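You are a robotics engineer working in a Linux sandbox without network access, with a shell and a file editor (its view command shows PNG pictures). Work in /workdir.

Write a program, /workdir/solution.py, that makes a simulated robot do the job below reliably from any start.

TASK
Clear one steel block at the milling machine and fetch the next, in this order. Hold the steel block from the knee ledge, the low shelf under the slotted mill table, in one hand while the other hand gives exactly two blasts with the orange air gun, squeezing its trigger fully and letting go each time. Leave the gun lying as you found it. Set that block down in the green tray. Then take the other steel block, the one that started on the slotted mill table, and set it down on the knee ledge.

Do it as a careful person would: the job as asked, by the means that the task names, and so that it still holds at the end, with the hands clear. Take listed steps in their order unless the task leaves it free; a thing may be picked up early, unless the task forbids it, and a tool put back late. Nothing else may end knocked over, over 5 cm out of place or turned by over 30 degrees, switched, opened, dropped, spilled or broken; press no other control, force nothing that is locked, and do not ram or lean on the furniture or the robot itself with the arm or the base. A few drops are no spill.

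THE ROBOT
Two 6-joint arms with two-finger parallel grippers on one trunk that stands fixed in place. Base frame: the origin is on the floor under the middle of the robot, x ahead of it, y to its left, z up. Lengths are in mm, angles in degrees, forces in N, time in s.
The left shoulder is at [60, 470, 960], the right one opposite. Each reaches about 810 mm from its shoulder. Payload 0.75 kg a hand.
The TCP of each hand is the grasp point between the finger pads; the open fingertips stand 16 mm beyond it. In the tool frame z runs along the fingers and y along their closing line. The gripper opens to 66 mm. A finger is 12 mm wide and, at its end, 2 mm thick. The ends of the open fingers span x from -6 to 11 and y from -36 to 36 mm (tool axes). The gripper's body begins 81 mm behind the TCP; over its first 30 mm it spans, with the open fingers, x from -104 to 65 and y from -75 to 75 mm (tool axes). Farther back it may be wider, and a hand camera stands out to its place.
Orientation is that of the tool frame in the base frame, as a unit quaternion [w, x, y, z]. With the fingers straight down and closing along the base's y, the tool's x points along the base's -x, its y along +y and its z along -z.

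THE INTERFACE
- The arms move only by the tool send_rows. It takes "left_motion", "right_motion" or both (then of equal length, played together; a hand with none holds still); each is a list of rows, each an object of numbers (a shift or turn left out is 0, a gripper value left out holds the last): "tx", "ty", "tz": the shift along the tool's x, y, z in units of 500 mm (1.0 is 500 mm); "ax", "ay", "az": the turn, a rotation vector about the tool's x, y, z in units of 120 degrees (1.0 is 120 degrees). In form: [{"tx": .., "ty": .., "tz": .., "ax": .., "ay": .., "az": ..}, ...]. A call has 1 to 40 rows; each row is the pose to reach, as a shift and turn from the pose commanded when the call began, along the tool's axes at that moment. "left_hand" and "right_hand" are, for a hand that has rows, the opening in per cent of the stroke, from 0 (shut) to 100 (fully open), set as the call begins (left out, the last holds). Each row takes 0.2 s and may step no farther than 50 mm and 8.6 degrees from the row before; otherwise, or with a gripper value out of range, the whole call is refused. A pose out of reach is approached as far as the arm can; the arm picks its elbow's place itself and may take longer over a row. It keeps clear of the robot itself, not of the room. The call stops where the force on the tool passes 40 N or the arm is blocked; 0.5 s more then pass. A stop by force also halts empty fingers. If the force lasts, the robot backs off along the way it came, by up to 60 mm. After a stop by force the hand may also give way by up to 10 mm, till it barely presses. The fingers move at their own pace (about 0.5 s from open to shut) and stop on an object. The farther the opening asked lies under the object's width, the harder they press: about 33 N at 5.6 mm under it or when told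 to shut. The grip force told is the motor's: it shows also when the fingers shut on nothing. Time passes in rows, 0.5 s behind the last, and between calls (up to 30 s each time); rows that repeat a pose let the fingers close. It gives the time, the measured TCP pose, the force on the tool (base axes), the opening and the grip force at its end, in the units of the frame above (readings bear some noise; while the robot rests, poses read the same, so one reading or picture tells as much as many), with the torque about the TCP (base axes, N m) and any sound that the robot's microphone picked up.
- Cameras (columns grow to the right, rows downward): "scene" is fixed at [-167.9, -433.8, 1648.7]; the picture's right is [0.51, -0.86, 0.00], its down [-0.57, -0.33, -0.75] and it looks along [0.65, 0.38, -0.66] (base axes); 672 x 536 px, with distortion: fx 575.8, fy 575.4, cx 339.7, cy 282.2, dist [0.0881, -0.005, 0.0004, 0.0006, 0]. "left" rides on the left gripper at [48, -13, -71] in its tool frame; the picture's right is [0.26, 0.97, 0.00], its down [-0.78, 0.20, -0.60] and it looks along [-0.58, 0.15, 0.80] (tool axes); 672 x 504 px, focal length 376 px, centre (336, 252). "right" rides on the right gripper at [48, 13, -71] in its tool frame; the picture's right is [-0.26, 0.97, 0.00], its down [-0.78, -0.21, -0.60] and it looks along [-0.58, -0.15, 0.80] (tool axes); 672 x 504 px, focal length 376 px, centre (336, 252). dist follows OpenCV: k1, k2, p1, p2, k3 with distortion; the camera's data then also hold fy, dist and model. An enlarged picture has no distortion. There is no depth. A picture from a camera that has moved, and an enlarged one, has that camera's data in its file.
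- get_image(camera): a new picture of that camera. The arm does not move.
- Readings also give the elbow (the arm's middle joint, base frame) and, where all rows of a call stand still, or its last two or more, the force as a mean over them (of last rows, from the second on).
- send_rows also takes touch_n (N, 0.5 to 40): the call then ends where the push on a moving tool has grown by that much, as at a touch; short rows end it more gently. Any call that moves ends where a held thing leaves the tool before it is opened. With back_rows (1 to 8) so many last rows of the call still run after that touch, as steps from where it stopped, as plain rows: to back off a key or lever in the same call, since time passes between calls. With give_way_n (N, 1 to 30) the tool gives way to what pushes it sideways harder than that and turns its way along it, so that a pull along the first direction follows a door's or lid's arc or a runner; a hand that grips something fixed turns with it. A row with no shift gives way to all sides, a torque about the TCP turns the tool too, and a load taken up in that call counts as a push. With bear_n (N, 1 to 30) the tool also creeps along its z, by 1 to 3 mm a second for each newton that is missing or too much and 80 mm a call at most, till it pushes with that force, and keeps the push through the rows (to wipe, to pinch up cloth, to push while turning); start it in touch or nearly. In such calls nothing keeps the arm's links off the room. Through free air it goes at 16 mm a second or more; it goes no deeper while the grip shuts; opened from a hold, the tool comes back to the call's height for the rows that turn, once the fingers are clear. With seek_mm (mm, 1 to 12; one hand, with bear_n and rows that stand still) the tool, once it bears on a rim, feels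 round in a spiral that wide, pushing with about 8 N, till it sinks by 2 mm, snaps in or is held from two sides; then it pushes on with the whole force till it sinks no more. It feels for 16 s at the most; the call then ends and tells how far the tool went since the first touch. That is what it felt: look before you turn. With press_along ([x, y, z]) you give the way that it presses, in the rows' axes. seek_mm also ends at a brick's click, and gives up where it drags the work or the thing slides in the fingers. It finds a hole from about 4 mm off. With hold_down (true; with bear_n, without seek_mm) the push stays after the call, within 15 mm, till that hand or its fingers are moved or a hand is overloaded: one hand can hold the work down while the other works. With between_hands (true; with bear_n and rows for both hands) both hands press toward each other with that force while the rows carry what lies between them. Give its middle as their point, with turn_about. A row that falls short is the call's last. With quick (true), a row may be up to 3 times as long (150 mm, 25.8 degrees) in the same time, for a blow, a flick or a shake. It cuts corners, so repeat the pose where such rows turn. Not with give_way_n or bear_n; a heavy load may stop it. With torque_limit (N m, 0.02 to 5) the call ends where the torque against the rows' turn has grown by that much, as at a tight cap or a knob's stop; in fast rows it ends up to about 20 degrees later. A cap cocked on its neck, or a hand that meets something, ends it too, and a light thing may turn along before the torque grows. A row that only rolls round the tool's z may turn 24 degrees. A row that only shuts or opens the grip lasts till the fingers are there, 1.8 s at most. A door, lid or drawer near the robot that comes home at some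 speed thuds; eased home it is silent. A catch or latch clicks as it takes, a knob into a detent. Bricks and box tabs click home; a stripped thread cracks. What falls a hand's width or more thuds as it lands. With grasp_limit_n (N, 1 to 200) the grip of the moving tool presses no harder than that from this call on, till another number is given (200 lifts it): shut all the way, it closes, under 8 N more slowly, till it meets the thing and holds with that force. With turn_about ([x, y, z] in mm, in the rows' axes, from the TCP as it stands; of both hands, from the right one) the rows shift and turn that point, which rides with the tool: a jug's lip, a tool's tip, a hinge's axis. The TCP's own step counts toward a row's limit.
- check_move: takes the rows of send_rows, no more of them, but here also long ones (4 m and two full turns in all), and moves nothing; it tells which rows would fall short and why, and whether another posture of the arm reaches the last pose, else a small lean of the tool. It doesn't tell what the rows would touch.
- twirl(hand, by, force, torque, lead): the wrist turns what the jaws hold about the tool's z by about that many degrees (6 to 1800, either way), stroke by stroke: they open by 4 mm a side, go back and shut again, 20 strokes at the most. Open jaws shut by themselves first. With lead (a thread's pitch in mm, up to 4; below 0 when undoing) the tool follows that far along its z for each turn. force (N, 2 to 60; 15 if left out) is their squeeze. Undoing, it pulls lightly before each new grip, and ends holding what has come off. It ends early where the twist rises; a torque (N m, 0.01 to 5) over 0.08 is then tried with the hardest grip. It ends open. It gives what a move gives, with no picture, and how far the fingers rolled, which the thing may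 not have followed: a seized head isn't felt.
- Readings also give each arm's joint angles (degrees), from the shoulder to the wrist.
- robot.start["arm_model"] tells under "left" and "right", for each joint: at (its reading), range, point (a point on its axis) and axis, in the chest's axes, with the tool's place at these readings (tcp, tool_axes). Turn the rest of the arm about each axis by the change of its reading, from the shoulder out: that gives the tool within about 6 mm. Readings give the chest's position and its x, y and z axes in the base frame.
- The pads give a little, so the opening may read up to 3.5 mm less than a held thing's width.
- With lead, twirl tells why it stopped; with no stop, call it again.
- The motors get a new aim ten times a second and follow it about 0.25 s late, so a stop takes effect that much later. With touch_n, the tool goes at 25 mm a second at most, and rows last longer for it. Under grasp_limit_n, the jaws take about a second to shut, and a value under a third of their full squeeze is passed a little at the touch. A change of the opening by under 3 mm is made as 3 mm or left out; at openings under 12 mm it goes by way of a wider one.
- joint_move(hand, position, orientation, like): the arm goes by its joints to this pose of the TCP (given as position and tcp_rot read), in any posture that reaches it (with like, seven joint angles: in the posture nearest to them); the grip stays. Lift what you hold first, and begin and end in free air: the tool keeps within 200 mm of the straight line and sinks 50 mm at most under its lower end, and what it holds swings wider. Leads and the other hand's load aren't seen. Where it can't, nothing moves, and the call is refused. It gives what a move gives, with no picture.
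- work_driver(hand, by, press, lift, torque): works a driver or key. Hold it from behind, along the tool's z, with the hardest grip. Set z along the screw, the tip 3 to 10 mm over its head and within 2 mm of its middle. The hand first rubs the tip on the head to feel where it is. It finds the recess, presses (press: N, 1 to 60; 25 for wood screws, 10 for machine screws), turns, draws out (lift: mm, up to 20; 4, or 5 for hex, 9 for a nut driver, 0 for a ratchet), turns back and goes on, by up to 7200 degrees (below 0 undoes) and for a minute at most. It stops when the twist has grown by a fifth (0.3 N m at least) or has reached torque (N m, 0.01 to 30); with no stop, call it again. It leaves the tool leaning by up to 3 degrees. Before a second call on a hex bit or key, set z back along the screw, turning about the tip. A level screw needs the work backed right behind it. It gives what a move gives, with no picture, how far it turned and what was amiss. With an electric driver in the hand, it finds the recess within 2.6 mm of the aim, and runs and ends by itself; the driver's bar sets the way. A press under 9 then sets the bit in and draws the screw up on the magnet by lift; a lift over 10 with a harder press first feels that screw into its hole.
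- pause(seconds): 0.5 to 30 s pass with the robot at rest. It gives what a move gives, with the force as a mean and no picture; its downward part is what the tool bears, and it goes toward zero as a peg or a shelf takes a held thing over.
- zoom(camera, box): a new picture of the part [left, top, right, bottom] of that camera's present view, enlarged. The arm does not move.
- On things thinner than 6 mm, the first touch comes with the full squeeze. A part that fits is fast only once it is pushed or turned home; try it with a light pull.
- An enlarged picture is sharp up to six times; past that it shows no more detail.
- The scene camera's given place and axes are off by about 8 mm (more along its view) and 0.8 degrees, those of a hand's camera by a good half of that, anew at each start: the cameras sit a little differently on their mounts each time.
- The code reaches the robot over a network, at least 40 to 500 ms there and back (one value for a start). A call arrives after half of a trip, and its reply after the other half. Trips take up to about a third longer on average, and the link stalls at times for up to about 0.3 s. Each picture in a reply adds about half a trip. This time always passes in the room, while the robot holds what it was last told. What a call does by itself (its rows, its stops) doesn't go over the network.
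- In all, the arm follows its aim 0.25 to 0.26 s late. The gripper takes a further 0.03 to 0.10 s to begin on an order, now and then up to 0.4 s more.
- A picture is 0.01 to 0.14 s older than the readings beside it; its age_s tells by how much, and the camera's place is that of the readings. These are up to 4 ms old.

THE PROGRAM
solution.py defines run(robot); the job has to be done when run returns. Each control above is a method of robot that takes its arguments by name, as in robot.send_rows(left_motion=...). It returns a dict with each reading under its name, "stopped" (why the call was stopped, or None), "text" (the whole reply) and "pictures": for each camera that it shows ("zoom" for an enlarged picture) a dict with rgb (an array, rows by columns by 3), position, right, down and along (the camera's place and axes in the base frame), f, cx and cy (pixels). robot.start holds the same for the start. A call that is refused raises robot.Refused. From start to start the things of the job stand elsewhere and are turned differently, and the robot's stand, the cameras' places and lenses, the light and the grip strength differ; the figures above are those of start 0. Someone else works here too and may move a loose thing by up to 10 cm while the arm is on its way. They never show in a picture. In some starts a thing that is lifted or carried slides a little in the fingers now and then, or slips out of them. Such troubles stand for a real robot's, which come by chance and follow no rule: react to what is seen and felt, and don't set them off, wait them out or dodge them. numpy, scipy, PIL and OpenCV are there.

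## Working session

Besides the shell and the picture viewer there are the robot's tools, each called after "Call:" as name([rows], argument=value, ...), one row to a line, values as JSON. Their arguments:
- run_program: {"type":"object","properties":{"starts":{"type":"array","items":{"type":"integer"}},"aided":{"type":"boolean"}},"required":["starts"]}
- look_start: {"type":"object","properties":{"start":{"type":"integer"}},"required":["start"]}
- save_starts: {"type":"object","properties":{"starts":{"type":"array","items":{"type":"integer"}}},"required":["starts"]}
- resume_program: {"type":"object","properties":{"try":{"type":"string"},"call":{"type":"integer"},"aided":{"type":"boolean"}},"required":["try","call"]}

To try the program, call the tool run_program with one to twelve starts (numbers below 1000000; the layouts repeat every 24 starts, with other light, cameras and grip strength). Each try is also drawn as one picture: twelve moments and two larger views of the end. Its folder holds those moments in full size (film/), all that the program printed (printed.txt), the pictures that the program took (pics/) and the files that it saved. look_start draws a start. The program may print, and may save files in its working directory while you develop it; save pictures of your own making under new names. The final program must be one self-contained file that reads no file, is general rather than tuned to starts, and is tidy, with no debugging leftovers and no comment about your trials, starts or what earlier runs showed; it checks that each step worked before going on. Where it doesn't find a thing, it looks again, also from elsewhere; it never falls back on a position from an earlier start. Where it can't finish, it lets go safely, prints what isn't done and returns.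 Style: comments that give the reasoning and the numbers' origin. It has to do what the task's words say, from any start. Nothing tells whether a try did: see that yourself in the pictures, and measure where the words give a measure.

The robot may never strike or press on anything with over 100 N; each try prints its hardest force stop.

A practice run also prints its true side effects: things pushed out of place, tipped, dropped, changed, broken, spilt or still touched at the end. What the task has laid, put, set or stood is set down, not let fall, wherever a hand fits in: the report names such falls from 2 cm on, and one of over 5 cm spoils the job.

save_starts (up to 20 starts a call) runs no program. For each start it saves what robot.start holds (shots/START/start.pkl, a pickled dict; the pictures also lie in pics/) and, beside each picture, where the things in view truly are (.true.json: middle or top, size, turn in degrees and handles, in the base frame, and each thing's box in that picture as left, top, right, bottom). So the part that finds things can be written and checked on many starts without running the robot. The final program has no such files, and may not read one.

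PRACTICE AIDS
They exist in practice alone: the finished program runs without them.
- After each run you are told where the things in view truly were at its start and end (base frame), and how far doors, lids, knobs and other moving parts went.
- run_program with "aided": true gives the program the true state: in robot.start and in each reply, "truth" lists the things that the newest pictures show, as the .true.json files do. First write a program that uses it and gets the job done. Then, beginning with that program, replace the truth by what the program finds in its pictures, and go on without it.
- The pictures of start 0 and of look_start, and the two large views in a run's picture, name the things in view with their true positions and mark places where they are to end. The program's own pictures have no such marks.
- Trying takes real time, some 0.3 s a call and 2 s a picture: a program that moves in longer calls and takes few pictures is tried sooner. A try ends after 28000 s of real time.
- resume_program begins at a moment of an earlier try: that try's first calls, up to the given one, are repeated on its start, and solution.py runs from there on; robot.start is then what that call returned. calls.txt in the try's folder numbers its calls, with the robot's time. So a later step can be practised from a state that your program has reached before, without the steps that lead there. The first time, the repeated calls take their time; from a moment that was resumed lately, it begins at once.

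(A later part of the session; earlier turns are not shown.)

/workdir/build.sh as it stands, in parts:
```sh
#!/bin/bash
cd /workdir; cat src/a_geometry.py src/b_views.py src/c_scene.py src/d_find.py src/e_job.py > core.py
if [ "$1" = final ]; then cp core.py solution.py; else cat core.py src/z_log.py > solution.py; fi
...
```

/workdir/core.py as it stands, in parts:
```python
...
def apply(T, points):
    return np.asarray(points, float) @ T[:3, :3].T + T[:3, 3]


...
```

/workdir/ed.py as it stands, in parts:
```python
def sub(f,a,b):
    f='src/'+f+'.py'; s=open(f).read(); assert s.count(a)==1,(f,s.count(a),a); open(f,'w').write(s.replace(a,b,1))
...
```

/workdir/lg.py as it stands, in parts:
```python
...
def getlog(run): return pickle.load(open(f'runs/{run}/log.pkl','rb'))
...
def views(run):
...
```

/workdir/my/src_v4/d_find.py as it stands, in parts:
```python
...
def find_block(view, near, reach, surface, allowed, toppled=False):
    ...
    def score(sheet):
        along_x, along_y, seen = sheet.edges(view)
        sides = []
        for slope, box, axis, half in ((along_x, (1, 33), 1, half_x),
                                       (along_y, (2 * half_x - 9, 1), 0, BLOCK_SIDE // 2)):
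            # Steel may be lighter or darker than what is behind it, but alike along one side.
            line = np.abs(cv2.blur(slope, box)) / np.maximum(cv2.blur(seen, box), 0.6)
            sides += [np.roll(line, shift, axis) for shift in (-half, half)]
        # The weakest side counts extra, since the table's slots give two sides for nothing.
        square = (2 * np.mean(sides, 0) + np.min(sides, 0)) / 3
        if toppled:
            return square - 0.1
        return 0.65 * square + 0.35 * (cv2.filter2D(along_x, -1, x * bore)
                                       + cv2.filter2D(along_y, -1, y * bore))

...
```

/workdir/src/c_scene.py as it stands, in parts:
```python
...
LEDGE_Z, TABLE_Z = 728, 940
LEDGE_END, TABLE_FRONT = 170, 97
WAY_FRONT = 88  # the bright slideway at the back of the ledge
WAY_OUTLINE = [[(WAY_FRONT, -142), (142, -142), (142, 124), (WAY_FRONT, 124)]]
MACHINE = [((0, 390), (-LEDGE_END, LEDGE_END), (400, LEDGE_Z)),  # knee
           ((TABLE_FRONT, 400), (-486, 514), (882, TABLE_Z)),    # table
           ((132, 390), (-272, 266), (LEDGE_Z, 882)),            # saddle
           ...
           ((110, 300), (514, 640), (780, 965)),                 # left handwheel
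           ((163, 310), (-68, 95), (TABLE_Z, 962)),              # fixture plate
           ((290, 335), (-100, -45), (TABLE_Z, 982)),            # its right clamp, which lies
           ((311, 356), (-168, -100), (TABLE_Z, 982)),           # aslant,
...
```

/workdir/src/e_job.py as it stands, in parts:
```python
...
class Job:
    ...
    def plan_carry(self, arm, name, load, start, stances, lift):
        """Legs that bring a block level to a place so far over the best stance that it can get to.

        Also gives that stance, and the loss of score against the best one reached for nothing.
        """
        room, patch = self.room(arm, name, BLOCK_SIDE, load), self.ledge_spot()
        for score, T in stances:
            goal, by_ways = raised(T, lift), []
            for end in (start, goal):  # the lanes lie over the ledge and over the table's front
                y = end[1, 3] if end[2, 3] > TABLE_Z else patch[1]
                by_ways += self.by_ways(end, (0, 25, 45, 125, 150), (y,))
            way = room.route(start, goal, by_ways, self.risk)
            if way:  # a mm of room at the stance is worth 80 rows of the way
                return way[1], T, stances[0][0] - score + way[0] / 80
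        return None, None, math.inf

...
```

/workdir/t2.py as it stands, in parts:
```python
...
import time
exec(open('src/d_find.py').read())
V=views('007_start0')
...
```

```bash
cd /workdir && sed -n 310,610p src/e_job.py
```

```text
                ranked.append((score, grasp))
            if len(ranked) == 4:
                break
        if not ranked:
            raise OutOfReach(f'the {arm.side} hand has no clear grasp for the {name}')
        return best_of(ranked)[1]

    def footing(self, points):
        """How far from an edge or from the gun a block would stand under each of these points."""
        x, y, z = apply(np.linalg.inv(self.machine), points).T
        gun = apply(self.places[AIR_GUN], np.vstack([shell(*box, 6) for box in GUN]))
        to_gun = cKDTree(gun[:, :2]).query(points[:, :2])[0]
        ledge = np.min([x, WAY_FRONT - x, LEDGE_END - np.abs(y), to_gun], 0)
        return np.where((z > TABLE_Z) & (x > TABLE_FRONT), x - TABLE_FRONT, ledge)

    def risk(self, points):
        """Rows of detour worth taking to avoid each point: a load goes low and over a footing."""
        height = points[:, 2] - np.nan_to_num(self.surface(points), nan=LEDGE_Z)
        return np.clip(40 - self.footing(points), 0, 40) + height / 10

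    def tray_spot(self):
        """Where the middle of a block belongs in the tray."""
        return apply(self.places[GREEN_TRAY], (0, 0, TRAY_FLOOR + BLOCK_HEIGHT / 2))

    def ledge_spot(self):
        """Where it belongs on the ledge: on the widest free patch."""
        x, y = np.mgrid[0:WAY_FRONT:2, -LEDGE_END:LEDGE_END:2].reshape(2, -1)
        points = apply(self.machine, np.c_[x, y, np.full(len(x), LEDGE_Z + BLOCK_HEIGHT / 2)])
        # Among equally good places it takes the one in line with the ledge's middle.
        return points[(self.footing(points) - np.abs(x - WAY_FRONT / 2) / 50).argmax()]

    def before_nozzle(self):
        """Where a block is held to be blown off: a little beyond the nozzle, over the ledge."""
        point = apply(np.linalg.inv(self.machine) @ self.places[AIR_GUN],
                      (NOZZLE[0], NOZZLE[1] + BLOCK_SIDE, LIFT + 4 + BLOCK_HEIGHT / 2))
        point[:2] = np.clip(point[:2], (25, 20 - LEDGE_END), (60, LEDGE_END - 20))
        return apply(self.machine, point)

    def plan_squeeze(self):
        """Poses to look at the gun from, to stand over it and to squeeze it."""
        room = self.room(self.right, AIR_GUN, STROKE, close=True, others=[PARK['left']])
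        options = []
        for lean, sway in itertools.product((-26, -32, -38), (0, -4, -8)):
            # The fingers close across the handle, which lies 18 degrees off the gun's axis. Leaning
            # toward the nozzle keeps the hand under the table and off the saddle's lock.
            R = aim(90 + 18, lean, 0, sway)
            tips = np.vstack([finger_corners(STROKE, sign)[:4] for sign in (-1, 1)]) @ R.T
            # The tips end 5 mm over the ledge, and press 11 mm beyond the TCP on the trigger's end.
            squeeze = self.places[AIR_GUN] @ pose((*(-11 * R[:2, 2]), 5 - tips[:, 2].min()), R)
            over = raised(squeeze, GUN_HEIGHT + 2)
            way = [pose((-40, -20, 20)) @ over, over, squeeze]
            # Less lean leaves more room for the left hand.
            options.append((min(room.along(trace('right', way)), AMPLE) + lean / 4, way))
        score, way = best_of(options)
        if score < SCANT - 38 / 4:
            raise Trouble(f'no clear way to the {AIR_GUN}')
        return way

    # ----- the steps

    def check_hold(self, arm):
        """Raise Trouble unless the fingers still stand a block's width apart."""
        arm.note(self.robot.pause(seconds=0.5))
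        if arm.load is not None and not BLOCK_HEIGHT - 4 < arm.opening < BLOCK_SIDE + 4:
            name, _ = self.held.pop(arm.side)
            self.missing[name] = (arm.tool @ arm.load)[:3, 3]
            self.fallen.add(name)
            arm.load = None
            raise Trouble(f'the {name} is not in the {arm.side} hand')

    def withdraw(self, arm):
        """Open the fingers and take them clear of what they are at, if anything."""
        if arm.side in self.way_back:
            opening, poses = self.way_back[arm.side]
            arm.grip(opening)
            for T in poses:
                arm.settle(T, within=4)
            del self.way_back[arm.side]

    def take(self, arm, name, stops, kinds):
        """Pick a block up so that it can go to those stops, unless the hand has it already."""
        self.park(self.other(arm))
        if arm.load is not None:
            return self.check_hold(arm)
        arm.grip(BLOCK_OPENING)
        # It may have been moved while the hand was on its way, so the last look is from close by.
        blind = []  # grasps from which it was not seen
        for _ in range(TRIES):
            if name in self.missing:
                self.search(arm, name)
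            planned = self.places[name]
            grasp, load, opening = self.plan_grasp(arm, name, stops, kinds, blind)
            if abs(arm.opening - opening) > 3:
                arm.grip(opening)
            self.travel(arm, back(grasp, HOVER))
            if not self.see_block(name, self.look(arm), planned, 15):
                self.miss(name)
                blind.append(grasp)
            elif max(gap(planned, self.places[name])) < 7:
                break
        else:
            raise Trouble(f'the {name} is not seen from close by')
        grasp = self.places[name] @ np.linalg.inv(planned) @ grasp
        self.way_back[arm.side] = opening, [back(grasp, HOVER)]
        arm.settle(back(grasp, 40), within=2)
        arm.settle(grasp, within=2)
        arm.grip(0)
        arm.load = np.linalg.inv(arm.tool) @ grasp @ load
        self.held[arm.side] = name, self.places.pop(name)[:3, 3]
        self.check_hold(arm)
        del self.way_back[arm.side]
        arm.settle(raised(grasp, LIFT), within=4)
        self.check_hold(arm)

    def fetch(self, arm, name, stops):
        """Get a block firmly into a hand; from a tight place it is first set in the open."""
        if not self.detours:
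            try:
                return self.take(arm, name, stops, FIRM)
            except OutOfReach as trouble:
                print(trouble)
            self.detours = [(arm, self.ledge_spot()), (self.other(arm), self.ledge_spot())]
            if self.places[name][2, 3] > TABLE_Z:
                self.detours.insert(0, (arm, apply(self.machine, OPEN_TABLE)))
        helper, spot = self.detours[0]
        try:
            self.take(helper, name, [(spot, None)], FIRM + TIGHT)
        except OutOfReach:
            del self.detours[0]
            raise
        self.set_down(helper, spot)
        self.detours = []
        self.take(arm, name, stops, FIRM)

    def level(self, arm):
        """The tool's pose as it stands, corrected so that the held block is level."""
        block = arm.tool @ arm.load
        return flat(*block[:3, 3], yaw_of(block)) @ np.linalg.inv(arm.load)

    def carry(self, arm, point, others=None):
        """Bring the block to be held at a point, or over it to be set down; gives the stance."""
        name, _ = self.held[arm.side]
        legs, T, _ = self.plan_carry(arm, name, arm.load, self.level(arm),
                                     self.stances(arm, name, arm.load, point, others),
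                                     0 if others else LIFT)
        if legs is None:
            raise OutOfReach(f'no clear way for the {name}')
        arm.go(legs)
        return T

    def blow_off(self):
        """Hold the first block while the right hand gives the blasts that are still due."""
        arm = self.right
        if self.blasts < 2:
            way = self.plan_squeeze()
            self.fetch(self.left, FIRST, [(self.before_nozzle(), way), (self.tray_spot(), None)])
            self.left.settle(self.carry(self.left, self.before_nozzle(), way), within=3)
            self.travel(arm, way[0])
            self.see_gun(leeway=15)  # within that, the left hand can stay where it is
            before, over, _ = self.plan_squeeze()
            self.way_back['right'] = STROKE, [before]
            arm.settle(before, within=3)
            arm.settle(over, within=2)
            self.see_gun(leeway=6)  # the open fingers have 8 mm a side
            if self.gun_as_found is None:
                self.gun_as_found = self.places[AIR_GUN]
            _, _, squeeze = self.plan_squeeze()
            self.way_back['right'] = STROKE, [over, before]
            arm.settle(squeeze, step=5)
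        while self.blasts < 2:
            self.check_hold(self.left)
            try:
                arm.grip(0)
            finally:
                # Handle and trigger span 50 mm, and 38 with the trigger home; the handle alone 28.
                squeezed = 33 < arm.opening < 41
                self.blasts += squeezed
            arm.grip(STROKE)
            if not squeezed:
                raise Trouble('the trigger was not squeezed home')
            if arm.opening < STROKE - 5:
                raise Trouble('the trigger was not let go')
        self.withdraw(arm)
        self.see_gun(leeway=GUN_LEEWAY)

    def set_down(self, arm, spot):
        """Carry the held block to a spot, lower it until it stands, let go and see it stand."""
        name, _ = self.held[arm.side]
        end = self.carry(arm, spot)
        if self.surface(spot) == TABLE_Z + TRAY_FLOOR:
            # So close by, a tenth of the tray shows; it scores about that much.
            before = self.places[GREEN_TRAY]
            view = self.look(arm)
            quality, T = find_coloured(GREEN_TRAY, [view], before, 120, range(-30, 31, 10),
                                       lambda points: self.surface(points) >= TABLE_Z)
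            if quality < 0.03:
                raise Trouble(f'the {GREEN_TRAY} is not under the hand')
            if gap(before, T)[0] > 30:
                self.places[GREEN_TRAY] = T
                raise Trouble(f'the {GREEN_TRAY} has been moved')
        # Friction swamps the force readings, so the touch is told by the hand staying behind its
        # aim. The steps begin high enough for a block that has slid down in the fingers.
        arm.settle(raised(end, 16), within=2.5)
        free_sag = arm.sag
        for T in (raised(end, height) for height in range(12, -13, -4)):
            try:
                arm.glide(T)
            except Stopped:
                if abs(arm.tool[2, 3] - end[2, 3]) > 6:
                    raise
                break  # at that height, it has touched down
            if arm.tool[2, 3] - T[2, 3] > 5:
                break
        else:
            raise Trouble(f'the {name} finds nothing to stand on')
        arm.sag = free_sag
        arm.follow([arm.joints])  # takes the pressure off, so that the hand stays when it opens
        self.check_hold(arm)
        block = self.level(arm) @ arm.load
        self.places[name] = put(block, z=spot[2])
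        self.way_back[arm.side] = BLOCK_OPENING, [back(arm.tool, HOVER)]
        arm.load = None
        del self.held[arm.side]
        self.withdraw(arm)
        if not self.see_block(name, self.look(arm), self.places[name], 25):
            self.miss(name)
            self.search(arm, name)
        if self.surface(self.places[name][:3, 3]) != self.surface(spot):
            raise Trouble(f'the {name} does not stand where it was set')

    def deliver(self, arm, name, spot):
        self.fetch(arm, name, [(spot, None)])
        self.set_down(arm, spot)

    def recover(self):
        """Note what has slipped, and take the empty hands off what they are at."""
        for arm in (self.right, self.left):
            try:
                self.check_hold(arm)
            except Trouble as trouble:
                print(trouble)
            if arm.load is None:
                self.withdraw(arm)

    def persist(self, step):
        """Try a step until it works; each can be begun anew from wherever it broke off."""
        for attempt in range(TRIES):
            try:
                if attempt:
                    self.recover()
                step()
                return True
            except Exception as trouble:  # whatever it is, the hands must end safely
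                print(trouble)
        return False

    def put_back(self, arm):
        """Set a held block down where it was taken, or else wherever there is room."""
        for spot in (self.held[arm.side][1], self.ledge_spot(), self.tray_spot()):
            try:
                return self.set_down(arm, spot)
            except OutOfReach as trouble:
                print(trouble)
        raise Trouble(f'the {arm.side} hand has nowhere to let go')

    def leave(self):
        """End with the hands empty and clear."""
        self.recover()
        for arm in (self.right, self.left):
            if arm.load is not None:
                self.put_back(arm)
            if self.machine is not None:
                self.park(arm)

    def work(self):
        steps = [('finding the machine, the gun and the tray', self.survey),
                 ('the two blasts', self.blow_off),
                 (f'setting the {FIRST} in the tray',
                  lambda: self.deliver(self.left, FIRST, self.tray_spot())),
                 (f'setting the {SECOND} on the ledge',
                  lambda: self.deliver(self.right, SECOND, self.ledge_spot()))]
        while steps and self.persist(steps[0][1]):
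            del steps[0]
        undone = [text for text, _ in steps]
        if self.blasts and max(gap(self.gun_as_found, self.places[AIR_GUN])) > GUN_LEEWAY:
            undone.append(f'leaving the {AIR_GUN} as it was found')
        if not self.persist(self.leave):
            undone.append('bringing the hands clear')
        print('Not done: ' + '; '.join(undone) if undone else 'Done.')


def run(robot):
    Job(robot).work()
```

```bash
cd /workdir && cat lg.py summ.py src/z_log.py my/z_drop.py my/z_drop2.py; cat sim.py | head -120
```

```text
import pickle,sys
from dev import *
exec(open('core.py').read())
def getlog(run): return pickle.load(open(f'runs/{run}/log.pkl','rb'))
def show(run,out,sel=None,cols=6,scale=0.45):
    L=getlog(run); ims=[]
    for k,v in enumerate(L['views']):
        if sel is not None and k not in sel: continue
        im=Image.fromarray((255*(v['rgb']/255.)**0.75).astype(np.uint8)); ImageDraw.Draw(im).text((5,5),str(k),fill='yellow',font_size=40); ims.append(im)
    montage(ims,cols,out,scale)
def calls(run,a=0,b=None):
    for i,(n,k,r) in list(enumerate(getlog(run)['calls']))[a:b]:
        h='left' if 'left_motion' in k or k.get('hand')=='left' or k.get('camera')=='left' else 'right'
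        if n in('get_image','pause'): print(i,n,h if n!='pause' else (r['left_gripper_width'],r['right_gripper_width'])); continue
        heard=[l for l in r['text'].split('\n') if 'heard' in l]
        print(i,n[:4],h[0],len(k.get(h+'_motion',[])),k.get(h+'_hand',''),'t',r['t'],r[h+'_position'],'F',r[h+'_force'],'w',r[h+'_gripper_width'],*heard,(r['stopped'] or '')[:60])
def joints(run):
    cmd={}; last={}; out=[]
    for i,(n,k,r) in enumerate(getlog(run)['calls']):
        if n=='get_image': continue
        h='left' if 'left_motion' in k or k.get('hand')=='left' else 'right'
        if n=='joint_move': cmd[h]=pose(k['position'],Rotation.from_quat(np.roll(k['orientation'],-1)).as_matrix())
        elif n=='send_rows':
            w=k[h+'_motion'][-1]; cmd[h]=cmd[h]@nudge(np.array([w[a] for a in ('ax','ay','az','tx','ty','tz')])*np.repeat([120,500],3))
        else: continue
        T=pose(r[h+'_position'],Rotation.from_quat(np.roll(r[h+'_tcp_rot'],-1)).as_matrix())
        if r['stopped']: cmd[h]=T
        q=np.delete(r[h+'_joint angles'],2)*SIGNS[h]; qc=solve(h,cmd[h])
        if qc is not None and h in last: out.append((i,h,q,q-last[h],q-qc,r[h+'_finger_force']>10,gap(T,forward(h,q))))
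        last[h]=q
    return out
def views(run):
    out=[]
    for d in getlog(run)['views']:
        v=View.__new__(View); v.__dict__.update(d)
        if not hasattr(v,'free'):
            riders=[finger_corners(v.opening,s) for s in (-1,1)]
            if v.load is not None: riders.append(apply(v.load,shell((-24,24),(-24,24),(-22,22),48)))
            hidden=np.zeros(v.rgb.shape[:2],np.uint8)
            for c in riders: cv2.fillConvexPoly(hidden,cv2.convexHull(v.pixels(apply(v.camera@np.linalg.inv(v.mount),c)).astype(np.int32)),1)
            v.free=1-cv2.dilate(hidden,np.ones((25,25),np.uint8))
        out.append(v)
    return out
def events(run):
    L=getlog(run)
    for n,c,name,q,T,truth in L['ev']:
        near=''
        if n=='find_block':
            ts=[t for k,t in truth.items() if 'block' in k]
            if ts:
                t=min(ts,key=lambda t:np.linalg.norm(np.array(t['centre'])-T[:3,3])); near=f"err {(T[:3,3]-t['centre']).round(1)} {(yaw_of(T)-t['yaw']+45)%90-45:.1f}"
        print(' ',c,n[5:],name,round(q,2),T[:3,3].round(1),round(yaw_of(T),1),near)
from lg import *
import glob
def summary(run):
    L=getlog(run); C=L['calls']; M=L['machine']; Mi=np.linalg.inv(M)
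    bl=' '.join(f"{q:.2f}"+(f"@{p[0]:.0f},{p[1]:.0f}" if q>.56 else '') for n,c,name,q,T,_ in L['ev'] if n=='find_block' for p in [apply(Mi,T[:3,3])])
    col=[(name[0],q) for n,c,name,q,T,_ in L['ev'] if n!='find_block' and name]
    gun=min(q for n,q in col if n=='a'); tray=[round(q,2) for n,q in col if n=='g']
    w=[r['right_gripper_width'] for n,k,r in C if k.get('right_hand')==0][:2]
    clicks=sum('click' in r.get('text','') for n,k,r in C); thuds=sum('thud' in r.get('text','') for n,k,r in C)
    # height of release against height of grasp, over the surface
    hs=[]
    for h in ('left','right'):
        held=None; 
        for i,(n,k,r) in enumerate(C):
            if h+'_hand' in k:
                z=r[h+'_position'][2]
                if k[h+'_hand']==0 and r[h+'_gripper_width']>40.5: held=z
                elif k[h+'_hand']>0 and held: hs.append(round(z-held-(216 if h=='left' else -212))); held=None
    return f"{run[9:]} m{L['ev'][0][3]:.2f} g{gun:.2f} t{tray} w{w} c{clicks}/{thuds} dz{hs} | {bl}"
if __name__=='__main__':
    for p in sys.argv[1:]:
        for run in sorted(glob.glob(f'runs/{p}*')): print(summary(run[5:]))


import pickle, traceback
class Spy:
    def __init__(s,robot):
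        s.r=robot; s.start=robot.start; s.Refused=robot.Refused; s.truth={}; s.calls=[]; s.note(robot.start); s.truth0=dict(s.truth)
    def note(s,r):
        for t in r.get('truth') or []:
            if 'centre' in t or t['name']=='mill knee ledge': s.truth[t['name']]=t
    def __getattr__(s,name):
        def f(**k):
            r=getattr(s.r,name)(**k); s.note(r); s.calls.append((name,k,{a:b for a,b in r.items() if a!='pictures'})); return r
        return f
EV=[]
def _wrap(name):
    f=globals()[name]
    def g(*a,**k):
        r=f(*a,**k); EV.append((name,len(Logged.spy.calls),a[0] if isinstance(a[0],str) else '',float(r[0]),r[1],dict(Logged.spy.truth))); return r
    globals()[name]=g
for _n in ('find_machine','find_coloured','find_block'): _wrap(_n)
class Logged(Job):
    def look(s,arm):
        v=super().look(arm); v.truth=dict(s.robot.truth); v.call=len(s.robot.calls); v.opening=arm.opening; v.load=arm.load; v.first=v.camera; s.views.append(v); return v
    def calibrate(s,scales):
        m=super().calibrate(scales); s.cal.append((len(s.robot.calls),m,s.calibration.state[:24].copy())); return m
def run(robot):
    spy=Spy(robot); Logged.spy=spy; j=Logged(spy); j.views=[]; j.cal=[]
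    try: j.work()
    except Exception: print(traceback.format_exc()[-700:])
    pickle.dump(dict(views=[{k:x for k,x in v.__dict__.items() if k not in('features','rays','free')} for v in j.views],calls=spy.calls,cal=j.cal,ev=EV,truth0=spy.truth0,machine=j.machine),open('log.pkl','wb'))

class Drop(Job):
    """Test build: opens the hand once on the way of each block, to exercise the recovery."""
    def carry(s,arm,point,others=None):
        name,_=s.held[arm.side]
        if others is None and name in s.todo:
            share=s.todo.pop(name)
            legs,T,_=s.plan_carry(arm,name,arm.load,s.level(arm),s.stances(arm,name,arm.load,point,None),LIFT)
            rows=sum(legs,[]); arm.follow(rows[:max(1,int(share*len(rows)))])
            print('drop',name[-5:],apply(np.linalg.inv(s.machine),(arm.tool@arm.load)[:3,3]).round())
            arm.grip(50); arm.grip(0); raise Stopped('dropped')
        return super().carry(arm,point,others)
    def see_block(s,name,*a):
        ok=super().see_block(name,*a)
        if name in s.fallen: s.seen.append(apply(np.linalg.inv(s.machine),s.places[name][:3,3]).round().astype(int).tolist() if ok else 0)
        return ok
def run(robot):
    rng=np.random.default_rng(int(robot.start['pictures']['left']['rgb'].sum()))
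    j=Drop(robot); j.seen=[]; j.todo={FIRST:rng.uniform(.15,.9),SECOND:rng.uniform(.3,.9)}; j.work(); print(j.seen)

class Drop(Logged):
    """Test build: opens the hand once on the way of each block, to exercise the recovery."""
    def carry(s,arm,point,others=None):
        name,_=s.held[arm.side]
        if others is None and name in s.todo:
            share=s.todo.pop(name)
            legs,T,_=s.plan_carry(arm,name,arm.load,s.level(arm),s.stances(arm,name,arm.load,point,None),LIFT)
            rows=sum(legs,[]); arm.follow(rows[:max(1,int(share*len(rows)))])
            print('drop',name[-5:],apply(np.linalg.inv(s.machine),(arm.tool@arm.load)[:3,3]).round())
            arm.grip(50); arm.grip(0); raise Stopped('dropped')
        return super().carry(arm,point,others)
def run(robot):
    rng=np.random.default_rng(int(robot.start['pictures']['left']['rgb'].sum()))
    spy=Spy(robot); Logged.spy=spy; j=Drop(spy); j.views=[]; j.cal=[]; j.todo={FIRST:rng.uniform(.15,.9),SECOND:rng.uniform(.3,.9)}
    j.work()
    pickle.dump(dict(views=[{k:x for k,x in v.__dict__.items() if k not in('features','rays','free')} for v in j.views],calls=spy.calls,cal=j.cal,ev=EV,truth0=spy.truth0,machine=j.machine),open('log.pkl','wb'))
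"""Kinematic stand-in for the robot: exact moves, perception from the truth (with visibility)."""
import pickle,glob,json,time,sys,io,contextlib,traceback
exec(open('core.py').read())
def truth(s):
    T={}
    for f in glob.glob(f'shots/{s}/pics/*.true.json'):
        for t in json.load(open(f))['things']:
            if 'centre' in t or t['name']=='mill knee ledge': T[t['name']]=t
    x,y,_=T['mill knee ledge']['top']
    W={'M':flat(x-50,y+1,0),AIR_GUN:flat(x+5,y-87,728),GREEN_TRAY:flat(x+160,y+281,940)}
    for n,k in ((FIRST,'half-chamfered steel block'),(SECOND,'raw steel block')): W[n]=flat(*T[k]['centre'],T[k]['yaw'])
    return W
def why(room,q):
    points=outline_points(room.side,q,room.points); local=points@room.into_boxes[:3]+room.into_boxes[3]
    out=np.abs(local.reshape(len(points),3,-1))-room.halves
    d=np.sqrt((np.maximum(out,0)**2).sum(1))+np.minimum(out.max(1),0); d=d*room.weights[:,None]
    i,b=np.unravel_index(d.argmin(),d.shape); n=sum(map(len,LINKS))
    da=room.other_arm.query(points)[0]; k=da.argmin()
    nm=lambda i:('link%d'%np.searchsorted(np.cumsum([len(l) for l in LINKS]),i,'right') if i<n else room.points[i-n].round().astype(int).tolist())
    return f"box{int(b-1)} {d.min():.0f} {nm(i)} arm {da[k]-6:.0f} q3 {q[2]:.0f} q5 {q[4]:.0f}"
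class Robot:
    q3=999
    def __init__(s): s.bad=[0,0]
    class Refused(Exception): pass
    def pause(s,**k): return None
class Arm_(Arm):
    def __init__(s,robot,side):
        s.robot,s.side=robot,side; s.offsets=np.zeros(6); s.sag=np.zeros(6); s.load=None; s.opening=66; s.reading=solve(side,PARK[side]); s.true=None
    def note(s,r): pass
    def follow(s,path):
        j=s.robot.job; W=s.robot.W
        if len(path)==0: return
        for q in path:
            T=forward(s.side,q)
            if s.true:
                B=T@s.true[1]; h=float(j.surface(B[:3,3]))
                if B[2,3]-18<h: q=solve(s.side,put(T,z=T[2,3]+h-(B[2,3]-18)),False)
            s.reading=q; s.robot.rows+=1; s.robot.q3=min(s.robot.q3,round(q[2]))
            if s.true: s.robot.bad[s.true[0]==SECOND]+=int(j.footing(s.tool[None,:3,3])[0]<15)
            if j.machine is not None and s.robot.check:
                keep=j.places; j.places={n:T for n,T in W.items() if n!='M' and not any(a.true and a.true[0]==n for a in (j.left,j.right)) and np.linalg.norm(T[:3,3]-s.tool[:3,3])>(45 if n!=GREEN_TRAY else 0)}
                R=j.room(s,load=s.load,close=True); r=R(q); j.places=keep
                if r<s.robot.least[0]: s.robot.least=(round(float(r),1),s.side[0]+' '+[f.name for f in traceback.extract_stack()][-4]+' '+why(R,q)+' at '+str(s.tool[:3,3].round().astype(int).tolist()))
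        if s.true: W[s.true[0]]=s.tool@s.true[1]
    def grip(s,opening):
        W=s.robot.W; s.opening=opening
        if opening==0:
            for n in (FIRST,SECOND):
                if np.linalg.norm(W[n][:3,3]-s.tool[:3,3])<26: s.opening=42; W[n]=W[n]@flat(0,0,0,(hd(s.tool)-yaw_of(W[n])+45)%90-45); s.true=(n,np.linalg.inv(s.tool)@W[n])
            if np.linalg.norm(W[AIR_GUN][:3,3]-s.tool[:3,3])<30: s.opening=38
        elif s.true:
            s.robot.set[s.true[0]]=(hd(s.tool),round((yaw_of(W[s.true[0]])+45)%90-45)); s.true=None
hd=lambda g:round(math.degrees(math.atan2(g[1,2],g[0,2])))
Arm=Arm_
class V(View):
    def __init__(s,arm):
        s.W=arm.robot.W; sg=1 if arm.side=='left' else -1
        R=np.array([[.26*sg,.97,0],[-.78,.2*sg,-.6],[-.58,.15*sg,.8]]).T
        s.mount=pose((48,-13*sg,-71),Rotation.from_matrix(R).as_matrix()); s.camera=arm.tool@s.mount; s.K=np.array([[376,0,336],[0,376,252],[0,0,1.]])
        hidden=np.zeros((504,672),np.uint8)
        for c in [finger_corners(arm.opening,g) for g in (-1,1)]: cv2.fillConvexPoly(hidden,cv2.convexHull(s.pixels(apply(arm.tool,c)).astype(np.int32)),1)
        s.free=1-cv2.dilate(hidden,np.ones((25,25),np.uint8))
    def sees(s,P):
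        u=s.pixels(P)
        if not(0<u[0]<671 and 0<u[1]<503 and s.free[int(u[1]),int(u[0])]): return False
        X=apply(np.linalg.inv(s.W['M']),np.linspace(P,s.camera[:3,3],40)[1:])
        return not any(((X>np.array(b)[:,0])&(X<np.array(b)[:,1])).all(1).any() for b in MACHINE)
def find_block(view,near,reach,surface,allowed,toppled=False):
    for n in (FIRST,SECOND):
        T=view.W[n]; P=apply(T,[(x,y,18) for x in (-21,0,21) for y in (-21,0,21)])
        if np.linalg.norm((T-near)[:2,3])<reach and abs(T[2,3]-18-surface)<3 and sum(map(view.sees,P))>=7 and allowed(T[None,None,:3,3]+[0,0,18])[0,0]:
            return 0.8,flat(*T[:3,3],yaw_of(near)+(yaw_of(T)-yaw_of(near)+45)%90-45)
    return 0.3,near
def find_coloured(name,views,*a,**k): return 0.7,views[0].W[name]
class Sim(Job):
    def look(s,arm): s.robot.looks+=1; return V(arm)
    def survey(s):
        W=s.robot.W; s.machine=W['M']; s.places={n:W[n] for n in (AIR_GUN,GREEN_TRAY)}
        s.missing={FIRST:apply(s.machine,(45,LEDGE_END,LEDGE_Z)),SECOND:apply(s.machine,(250,-250,TABLE_Z))}
    def plan_grasp(s,arm,n,st,kinds,b):
        r=super().plan_grasp(arm,n,st,kinds,b); g=r[0]; s.robot.grasps[n,arm.side,len(kinds)]=str(round(np.linalg.inv(r[1])[0,3]))+str(round((hd(g)-yaw_of(s.places[n])+45)%90-45)).join('()')+arm.side[0]+str(hd(g))+'/'+str(round(math.degrees(math.acos(-g[2,2]))))+('F' if g[2,0]*g[2,2]<0 else 'N')+('s' if r[2]>60 else ''); return r
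def simulate(W,check=True):
    r=Robot(); r.W=W; r.rows=r.looks=0; r.least=(99,); r.check=check; r.set={}; r.grasps={}; j=r.job=Sim(r); out=io.StringIO(); t=time.time()
    with contextlib.redirect_stdout(out): j.work()
    lines=list(dict.fromkeys(out.getvalue().strip().split('\n')))
    return lines[-1]=='Done.',f"{r.rows} {r.looks} cpu {time.time()-t:.0f} least {r.least[:2]} q3 {r.q3} bad {r.bad} {' '.join(r.grasps.values())} set {[v[0] for v in r.set.values()]} {[l[:45] for l in lines[:-1]]}",j
def one(s):
    ok,txt,_=simulate(truth(s)); return f"{s} {'ok' if ok else 'FAIL'} {txt}"
if __name__=='__main__':
    from multiprocessing import Pool
    for l in Pool(2).imap(one,[int(a) for a in sys.argv[1:]] or range(24)): print(l,flush=True)
```

```bash
cd /workdir && export OMP_NUM_THREADS=1 && cat > t11.py <<'E'
from lg import *
import glob,os
for run in sorted(glob.glob('runs/02[1-5]*')):
    run=run[5:]
    if not os.path.exists(f'runs/{run}/log.pkl'): print(run,'nolog'); continue
    L=getlog(run); Mi=np.linalg.inv(L['machine'])
    print(run, len(L['views']))
    print('   ',' '.join(f"{c}:{q:.2f}"+(f"@{p[0]:.0f},{p[1]:.0f},{p[2]:.0f}" if q>.5 else '') for n,c,name,q,T,_ in L['ev'] if n=='find_block' for p in [apply(Mi,T[:3,3])]))
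E
python t11.py; for r in 025_start1 025_start12 025_start16; do echo $r; cat runs/$r/printed.txt; done
```

```text
021_start23 23
    36:0.86@71,147,746 39:0.70@71,148,746 87:0.84@212,280,962 92:0.42 94:0.88@208,-338,958 97:0.89@208,-337,958 117:0.88@46,140,746
021_start306 23
    36:0.88@50,146,746 38:0.85@50,145,746 84:0.85@217,281,962 89:0.43 91:0.72@343,-250,958 96:0.86@343,-250,958 120:0.77@47,139,746
021_start4 24
    36:0.85@91,150,746 38:0.75@90,150,746 87:0.79@212,279,962 92:0.87@207,-208,958 96:0.32 98:0.80@293,-232,958 100:0.86@292,-232,958 123:0.86@43,136,746
022_start120 nolog
022_start306 nolog
023_start3 nolog
024_start0 nolog
024_start1 nolog
024_start12 nolog
024_start15 nolog
024_start16 nolog
024_start7 nolog
025_start1 26
    36:0.84@62,145,746 38:0.73@62,144,746 77:0.71@105,98,746 82:0.74@105,96,746 113:0.66@47,132,746 117:0.88@48,131,746 141:0.82@213,281,962 147:0.87@283,-140,958 151:0.85@283,-138,958 166:0.41 166:0.58@192,105,961
025_start12 26
    35:0.89@35,146,746 37:0.89@35,146,746 74:0.84@153,-234,958 77:0.89@43,138,746 79:0.87@43,138,746 105:0.83@216,279,962 112:0.88@152,-234,958 128:0.89@43,137,746 130:0.88@43,136,746 152:0.88@47,138,746
025_start16 63
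    36:0.89@74,151,746 38:0.81@74,151,746 79:0.90@45,134,746 81:0.89@46,134,746 107:0.86@215,280,962 113:0.83@312,-212,958 117:0.86@312,-213,958 133:0.35 133:0.40 135:0.38 135:0.38 137:0.40 137:0.48 139:0.38 139:0.45 141:0.46 141:0.44 144:0.40 144:0.45 147:0.40 147:0.40 149:0.39 149:0.43 155:0.35 155:0.35 157:0.38 157:0.41 159:0.39 159:0.49 161:0.37 161:0.46 163:0.45 163:0.44 166:0.36 166:0.42 169:0.40 169:0.40 171:0.39 171:0.46 177:0.35 177:0.40 179:0.40 179:0.40 181:0.40 181:0.50@198,97,961 183:0.36 183:0.41 185:0.47 185:0.45 188:0.37 188:0.39 191:0.40 191:0.43 193:0.40 193:0.47 199:0.35 199:0.40 201:0.38 201:0.40 203:0.39 203:0.48 205:0.38 205:0.40 207:0.45 207:0.43 210:0.36 210:0.39 213:0.39 213:0.42 215:0.39 215:0.46 221:0.35 221:0.39 223:0.39 223:0.45 225:0.41 225:0.49 227:0.36 227:0.40 229:0.45 229:0.44 232:0.37 232:0.40 235:0.38 235:0.41 237:0.39 237:0.45
025_start1
drop ledge [ 45. 136. 855.]
dropped
the block from the ledge is not in the left hand
the left hand has no clear grasp for the block from the ledge
the left arm stopped in row 10 (left hand): the force on the tool passed its limit at 40 N (the readings are from after the stop); the commanded pose is now the measured one
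the left arm stopped in row 7 (left hand): the force on the tool passed its limit at 40 N (the readings are from after the stop); the commanded pose is now the measured one
drop table [ 147.   45. 1017.]
dropped
the block from the table is not in the right hand
the right hand has no clear grasp for the block from the table
the right hand has no clear grasp for the block from the table
the right hand has no clear grasp for the block from the table
the left hand has no clear grasp for the block from the table
the right hand has no clear grasp for the block from the table
the right hand has no clear grasp for the block from the table
the right hand has no clear grasp for the block from the table
Not done: setting the block from the table on the ledge
025_start12
drop ledge [ 42. 138. 937.]
dropped
the block from the ledge is not in the left hand
drop table [ 43. 137. 869.]
dropped
the block from the table is not in the right hand
Done.
025_start16
drop ledge [ 45. 136. 846.]
dropped
the block from the ledge is not in the left hand
drop table [  64.   94. 1015.]
dropped
the block from the table is not in the right hand
the block from the table is not seen
the block from the table is not seen
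the block from the table is not seen
the block from the table is not seen
the block from the table is not seen
Not done: setting the block from the table on the ledge
```

```bash
cd /workdir && export OMP_NUM_THREADS=1 && cat > t11.py <<'E'
from lg import *
L=getlog('025_start1'); Mi=np.linalg.inv(L['machine'])
for i,(n,k,r) in list(enumerate(L['calls']))[72:135]:
    if n in('get_image','pause'): print(i,n); continue
    if 'left_motion' not in k: continue
    q=np.array(r['left_joint angles'])
    print(i,len(k['left_motion']),k.get('left_hand',''),'t',r['t'],apply(Mi,r['left_position']).round().astype(int),'F',r['left_force'],'w',r['left_gripper_width'],q[[0,1,3,5]],(r['stopped'] or '')[:18])
E
python t11.py
```

```text
72 pause
73 1 84.84848484848484 t 190.2 [ 39 120 887] F [1.7, -4.9, -7.4] w 56.0 [67.  39.7 74.3 41.2] 
74 23  t 196.0 [-40 162 972] F [6.7, -17.3, -1.7] w 56.0 [67.7 19.  87.6 44. ] 
75 4  t 197.5 [  5 164 956] F [-8.6, 15.9, -3.2] w 56.0 [62.6 24.  82.4 44.7] 
76 get_image
77 1 84.84848484848484 t 199.6 [  6 164 956] F [-7.4, 15.0, -2.5] w 56.0 [62.5 24.1 82.2 44.8] 
78 1 100.0 t 203.9 [  6 165 956] F [-8.3, 15.8, -2.1] w 65.9 [62.5 24.1 82.  45.1] 
79 4  t 206.1 [-38 165 956] F [8.4, -18.3, 0.6] w 65.9 [67.6 20.6 87.7 44.5] 
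80 20  t 210.8 [ 32 102 794] F [-5.1, 14.8, 6.8] w 65.9 [71.6 53.8 76.7 41.3] 
81 get_image
82 2  t 212.7 [ 42  97 783] F [-4.7, 17.0, 7.3] w 65.9 [71.1 57.3 71.3 42.5] 
83 5  t 214.4 [ 74  86 762] F [-8.0, 20.0, 8.3] w 65.9 [68.4 64.3 60.9 41.1] 
84 1 0.0 t 215.9 [ 74  84 763] F [-3.3, 7.2, 6.5] w 41.8 [68.4 64.4 60.8 40.9] 
85 pause
86 6  t 219.1 [ 72  91 764] F [9.9, -23.2, -19.1] w 41.8 [68.3 62.9 62.9 41. ] 
87 3  t 220.4 [ 74  92 766] F [5.2, -11.4, -24.1] w 41.8 [68.3 62.8 62.6 41.5] 
88 3  t 221.7 [ 71  90 767] F [-1.2, 4.1, 0.3] w 41.8 [68.5 62.7 62.6 41.3] stopped in row 3 (
89 12  t 224.3 [ 72  92 768] F [1.7, -4.5, -2.2] w 41.8 [68.5 62.7 62.7 41.9] stopped in row 10 
90 pause
91 pause
92 pause
93 14  t 231.3 [ 60 101 762] F [-6.9, 18.3, 5.4] w 41.8 [68.4 59.6 71.1 38.1] stopped in row 6 (
94 33  t 233.5 [ 60  99 766] F [-0.1, 1.4, 0.0] w 41.8 [68.4 59.1 71.8 37.4] stopped in row 7 (
95 pause
96 pause
97 pause
98 9  t 241.5 [ 13 124 803] F [6.3, -15.4, -18.3] w 41.8 [66.2 43.7 97.6 27.3] 
99 4  t 243.0 [ 12 131 782] F [-0.3, -3.3, 1.5] w 41.8 [65.8 45.7 98.  27.4] 
100 2  t 244.1 [ 10 132 774] F [-5.6, 14.1, 4.9] w 41.8 [66.1 46.5 97.8 27.4] 
101 1  t 245.0 [ 10 132 769] F [-5.6, 11.0, 5.5] w 41.8 [66.1 47.2 97.6 27.8] 
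102 1  t 246.0 [ 11 132 766] F [-5.7, 11.3, 5.7] w 41.8 [65.9 47.7 97.4 27.9] 
103 1  t 246.9 [ 11 132 761] F [-6.4, 11.6, 5.9] w 41.8 [65.9 48.5 97.  28.2] 
104 1  t 248.0 [  9 131 757] F [-4.9, 10.0, 5.6] w 41.8 [66.  49.1 96.8 28.3] 
105 1  t 248.9 [ 11 132 755] F [-5.9, 10.6, 7.1] w 41.8 [65.8 49.5 96.7 28.5] 
106 1  t 249.8 [ 12 130 755] F [-5.6, 12.7, 9.4] w 41.8 [65.9 49.9 96.3 29.4] 
107 1  t 250.9 [ 12 130 755] F [-3.9, 9.5, 5.2] w 41.8 [66.  49.9 96.1 29.4] 
108 pause
109 1 84.84848484848484 t 253.2 [ 12 126 757] F [-2.7, 3.1, 2.8] w 55.7 [66.1 50.  95.7 29.4] 
110 7  t 255.3 [-22 156 790] F [6.6, -12.3, -11.6] w 55.7 [ 68.8  41.  108.2  33.4] 
111 1  t 256.4 [-24 162 785] F [1.2, -3.1, 1.3] w 55.7 [ 68.8  40.9 108.9  32.9] 
112 get_image
113 1 84.84848484848484 t 258.1 [-24 162 784] F [0.9, -1.6, 1.0] w 55.7 [ 68.8  40.9 108.9  32.7] 
114 25  t 287.7 [-23 224 999] F [0.3, -2.3, -7.8] w 55.7 [65.8  9.7 96.9 46.1] 
115 12  t 290.8 [ 16 140 805] F [-5.8, 13.8, 6.2] w 55.7 [64.8 42.1 83.4 29.2] 
116 get_image
117 2  t 292.8 [ 23 135 792] F [-8.3, 13.9, 5.1] w 55.7 [63.2 44.1 82.2 25.3] 
118 6  t 294.7 [ 40 122 757] F [-8.3, 16.5, 6.0] w 55.7 [62.5 51.6 74.9 25.2] 
119 1 0.0 t 296.4 [ 40 121 756] F [-3.9, 3.6, 5.7] w 41.8 [62.5 51.8 74.6 25.4] 
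120 pause
121 3  t 298.9 [ 37 127 762] F [8.8, -19.0, -15.8] w 41.8 [62.3 50.5 75.2 27.3] 
122 3  t 300.2 [ 40 123 779] F [9.5, -18.3, -15.8] w 41.8 [62.4 48.8 75.4 27.2] 
123 pause
124 10  t 309.2 [ 18 127 835] F [9.0, -20.0, -13.2] w 41.8 [64.5 40.3 80.2 31.4] 
125 9  t 311.8 [ 43 132 996] F [0.8, -1.2, -12.9] w 41.8 [62.4 32.1 62.2 55.8] 
126 13  t 315.2 [ 162  276 1029] F [1.5, -0.9, -12.6] w 41.8 [44.8 24.5 68.7 56.3] 
127 5  t 316.9 [209 275 998] F [-18.3, 16.0, -7.7] w 41.8 [41.5 33.3 60.  55.5] 
128 get_image
129 2  t 318.5 [209 274 991] F [1.2, -2.4, 2.6] w 41.8 [41.3 33.6 60.6 54.5] 
130 1  t 319.6 [208 274 984] F [-3.4, 2.3, -0.5] w 41.8 [41.5 33.7 61.9 53.6] 
131 1  t 320.5 [208 274 980] F [2.2, -2.1, 2.1] w 41.8 [41.5 33.8 62.5 52.8] 
132 1  t 321.5 [210 275 980] F [-0.5, -1.2, 1.5] w 41.8 [41.3 33.8 62.6 52.5] 
133 1  t 322.5 [210 274 977] F [2.5, -0.1, 5.8] w 41.8 [41.4 33.9 63.2 51.6] 
134 1  t 323.6 [211 274 975] F [6.2, -3.1, 7.2] w 41.8 [41.2 33.9 63.5 50.8] 
```

```bash
cd /workdir && export OMP_NUM_THREADS=1 && ls runs/*/log.pkl | wc -l && cat > t11.py <<'E'
from lg import *
import glob,os,inspect
src=open('src/d_find.py').read()
src=src[src.index('def find_block'):].replace('def find_block','def find_square').replace("        if toppled:\n            return square - 0.1\n","        return square\n")
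exec(src)
from multiprocessing import Pool
def one(run):
    L=getlog(run); Mi=np.linalg.inv(L['machine']); V={v.call:v for v in views(run)}; out=[]
    for n,c,name,q,T,_ in L['ev']:
        if n=='find_block' and q>0.65 and c in V:
            s,T2=find_square(V[c],T,6,T[2,3]-18,None)
            out.append(round(float(s),2))
    return out
runs=[r[5:-8] for r in sorted(glob.glob('runs/*/log.pkl')) if r[5:8]>='016']
allv=[]
for o in Pool(2).imap(one,runs): allv+=o
print(len(allv),np.percentile(allv,[0,2,5,10,25,50,75,100]))
E
python t11.py
```

```text
52
174 [0.54   0.6092 0.65   0.71   0.8    0.84   0.87   0.89  ]
```

```bash
cd /workdir && export OMP_NUM_THREADS=1 && rm -rf my/src_v5 && cp -r src my/src_v5 && cat ed.py && python - <<'E'
from ed import *
sub('src/d_find.py',"""        if toppled:
            return square - 0.1
""","""        if toppled:  # with no bore to show, it must beat the machine's own boxes, which get 0.68
            return square - 0.15
""")
sub('src/c_scene.py',"""WAY_OUTLINE = [[(WAY_FRONT, -142), (142, -142), (142, 124), (WAY_FRONT, 124)]]
""","""WAY_OUTLINE = [[(WAY_FRONT, -142), (142, -142), (142, 124), (WAY_FRONT, 124)]]
PLATE = ((163, 310), (-68, 95), (TABLE_Z, 962))
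""")
sub('src/c_scene.py',"""           ((163, 310), (-68, 95), (TABLE_Z, 962)),              # fixture plate
""","""           PLATE,                                                # fixture plate
""")
sub('src/e_job.py',"""        \"\"\"How far from an edge or from the gun a block would stand under each of these points.\"\"\"
""","""        \"\"\"How far from an edge, the plate or the gun a block would stand under each point.\"\"\"
""")
sub('src/e_job.py',"""        return np.where((z > TABLE_Z) & (x > TABLE_FRONT), x - TABLE_FRONT, ledge)
""","""        (front, _), (right, left), _ = PLATE
        table = np.minimum(x - TABLE_FRONT, np.max([front - x, right - y, y - left], 0))
        return np.where((z > TABLE_Z) & (x > TABLE_FRONT), table, ledge)
""")
sub('src/e_job.py',"(0, 25, 45, 125, 150)","(0, 25, 45, 110, 130, 150)")
E
./build.sh final; (time python sim.py) 2>&1 | cut -c1-200
```

```text
def sub(f,a,b):
    f='src/'+f+'.py'; s=open(f).read(); assert s.count(a)==1,(f,s.count(a),a); open(f,'w').write(s.replace(a,b,1))
def between(f,a,b,new):
    f='src/'+f+'.py'; s=open(f).read(); i=s.index(a); j=s.index(b,i) if b else len(s); open(f,'w').write(s[:i]+new+s[j:])
1318 core.py
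Still running in the background as job /tmp/bash_jobs.1000/6042d3d2a9f1 (pid 6705).Traceback (most recent call last):
  File "<stdin>", line 2, in <module>
  File "/workdir/ed.py", line 2, in sub
    f='src/'+f+'.py'; s=open(f).read(); assert s.count(a)==1,(f,s.count(a),a); open(f,'w').write(s.replace(a,b,1))
                        ~~~~^^^
FileNotFoundError: [Errno 2] No such file or directory: 'src/src/d_find.py.py'
```

```bash
cd /workdir && python - <<'E'
from ed import *
sub('d_find',"""        if toppled:
            return square - 0.1
""","""        if toppled:  # with no bore to show, it must beat the machine's own boxes, which get 0.68
            return square - 0.15
""")
sub('c_scene',"""WAY_OUTLINE = [[(WAY_FRONT, -142), (142, -142), (142, 124), (WAY_FRONT, 124)]]
""","""WAY_OUTLINE = [[(WAY_FRONT, -142), (142, -142), (142, 124), (WAY_FRONT, 124)]]
PLATE = ((163, 310), (-68, 95), (TABLE_Z, 962))
""")
sub('c_scene',"""           ((163, 310), (-68, 95), (TABLE_Z, 962)),              # fixture plate
""","""           PLATE,                                                # fixture plate
""")
sub('e_job',"""        \"\"\"How far from an edge or from the gun a block would stand under each of these points.\"\"\"
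""","""        \"\"\"How far from an edge, the plate or the gun a block would stand under each point.\"\"\"
""")
sub('e_job',"""        return np.where((z > TABLE_Z) & (x > TABLE_FRONT), x - TABLE_FRONT, ledge)
""","""        (front, _), (right, left), _ = PLATE
        table = np.minimum(x - TABLE_FRONT, np.max([front - x, right - y, y - left], 0))
        return np.where((z > TABLE_Z) & (x > TABLE_FRONT), table, ledge)
""")
E
cat /tmp/bash_jobs.1000/6042d3d2a9f1/stdout; nproc
```

```text
def sub(f,a,b):
    f='src/'+f+'.py'; s=open(f).read(); assert s.count(a)==1,(f,s.count(a),a); open(f,'w').write(s.replace(a,b,1))
def between(f,a,b,new):
    f='src/'+f+'.py'; s=open(f).read(); i=s.index(a); j=s.index(b,i) if b else len(s); open(f,'w').write(s[:i]+new+s[j:])
1318 core.py
2
```

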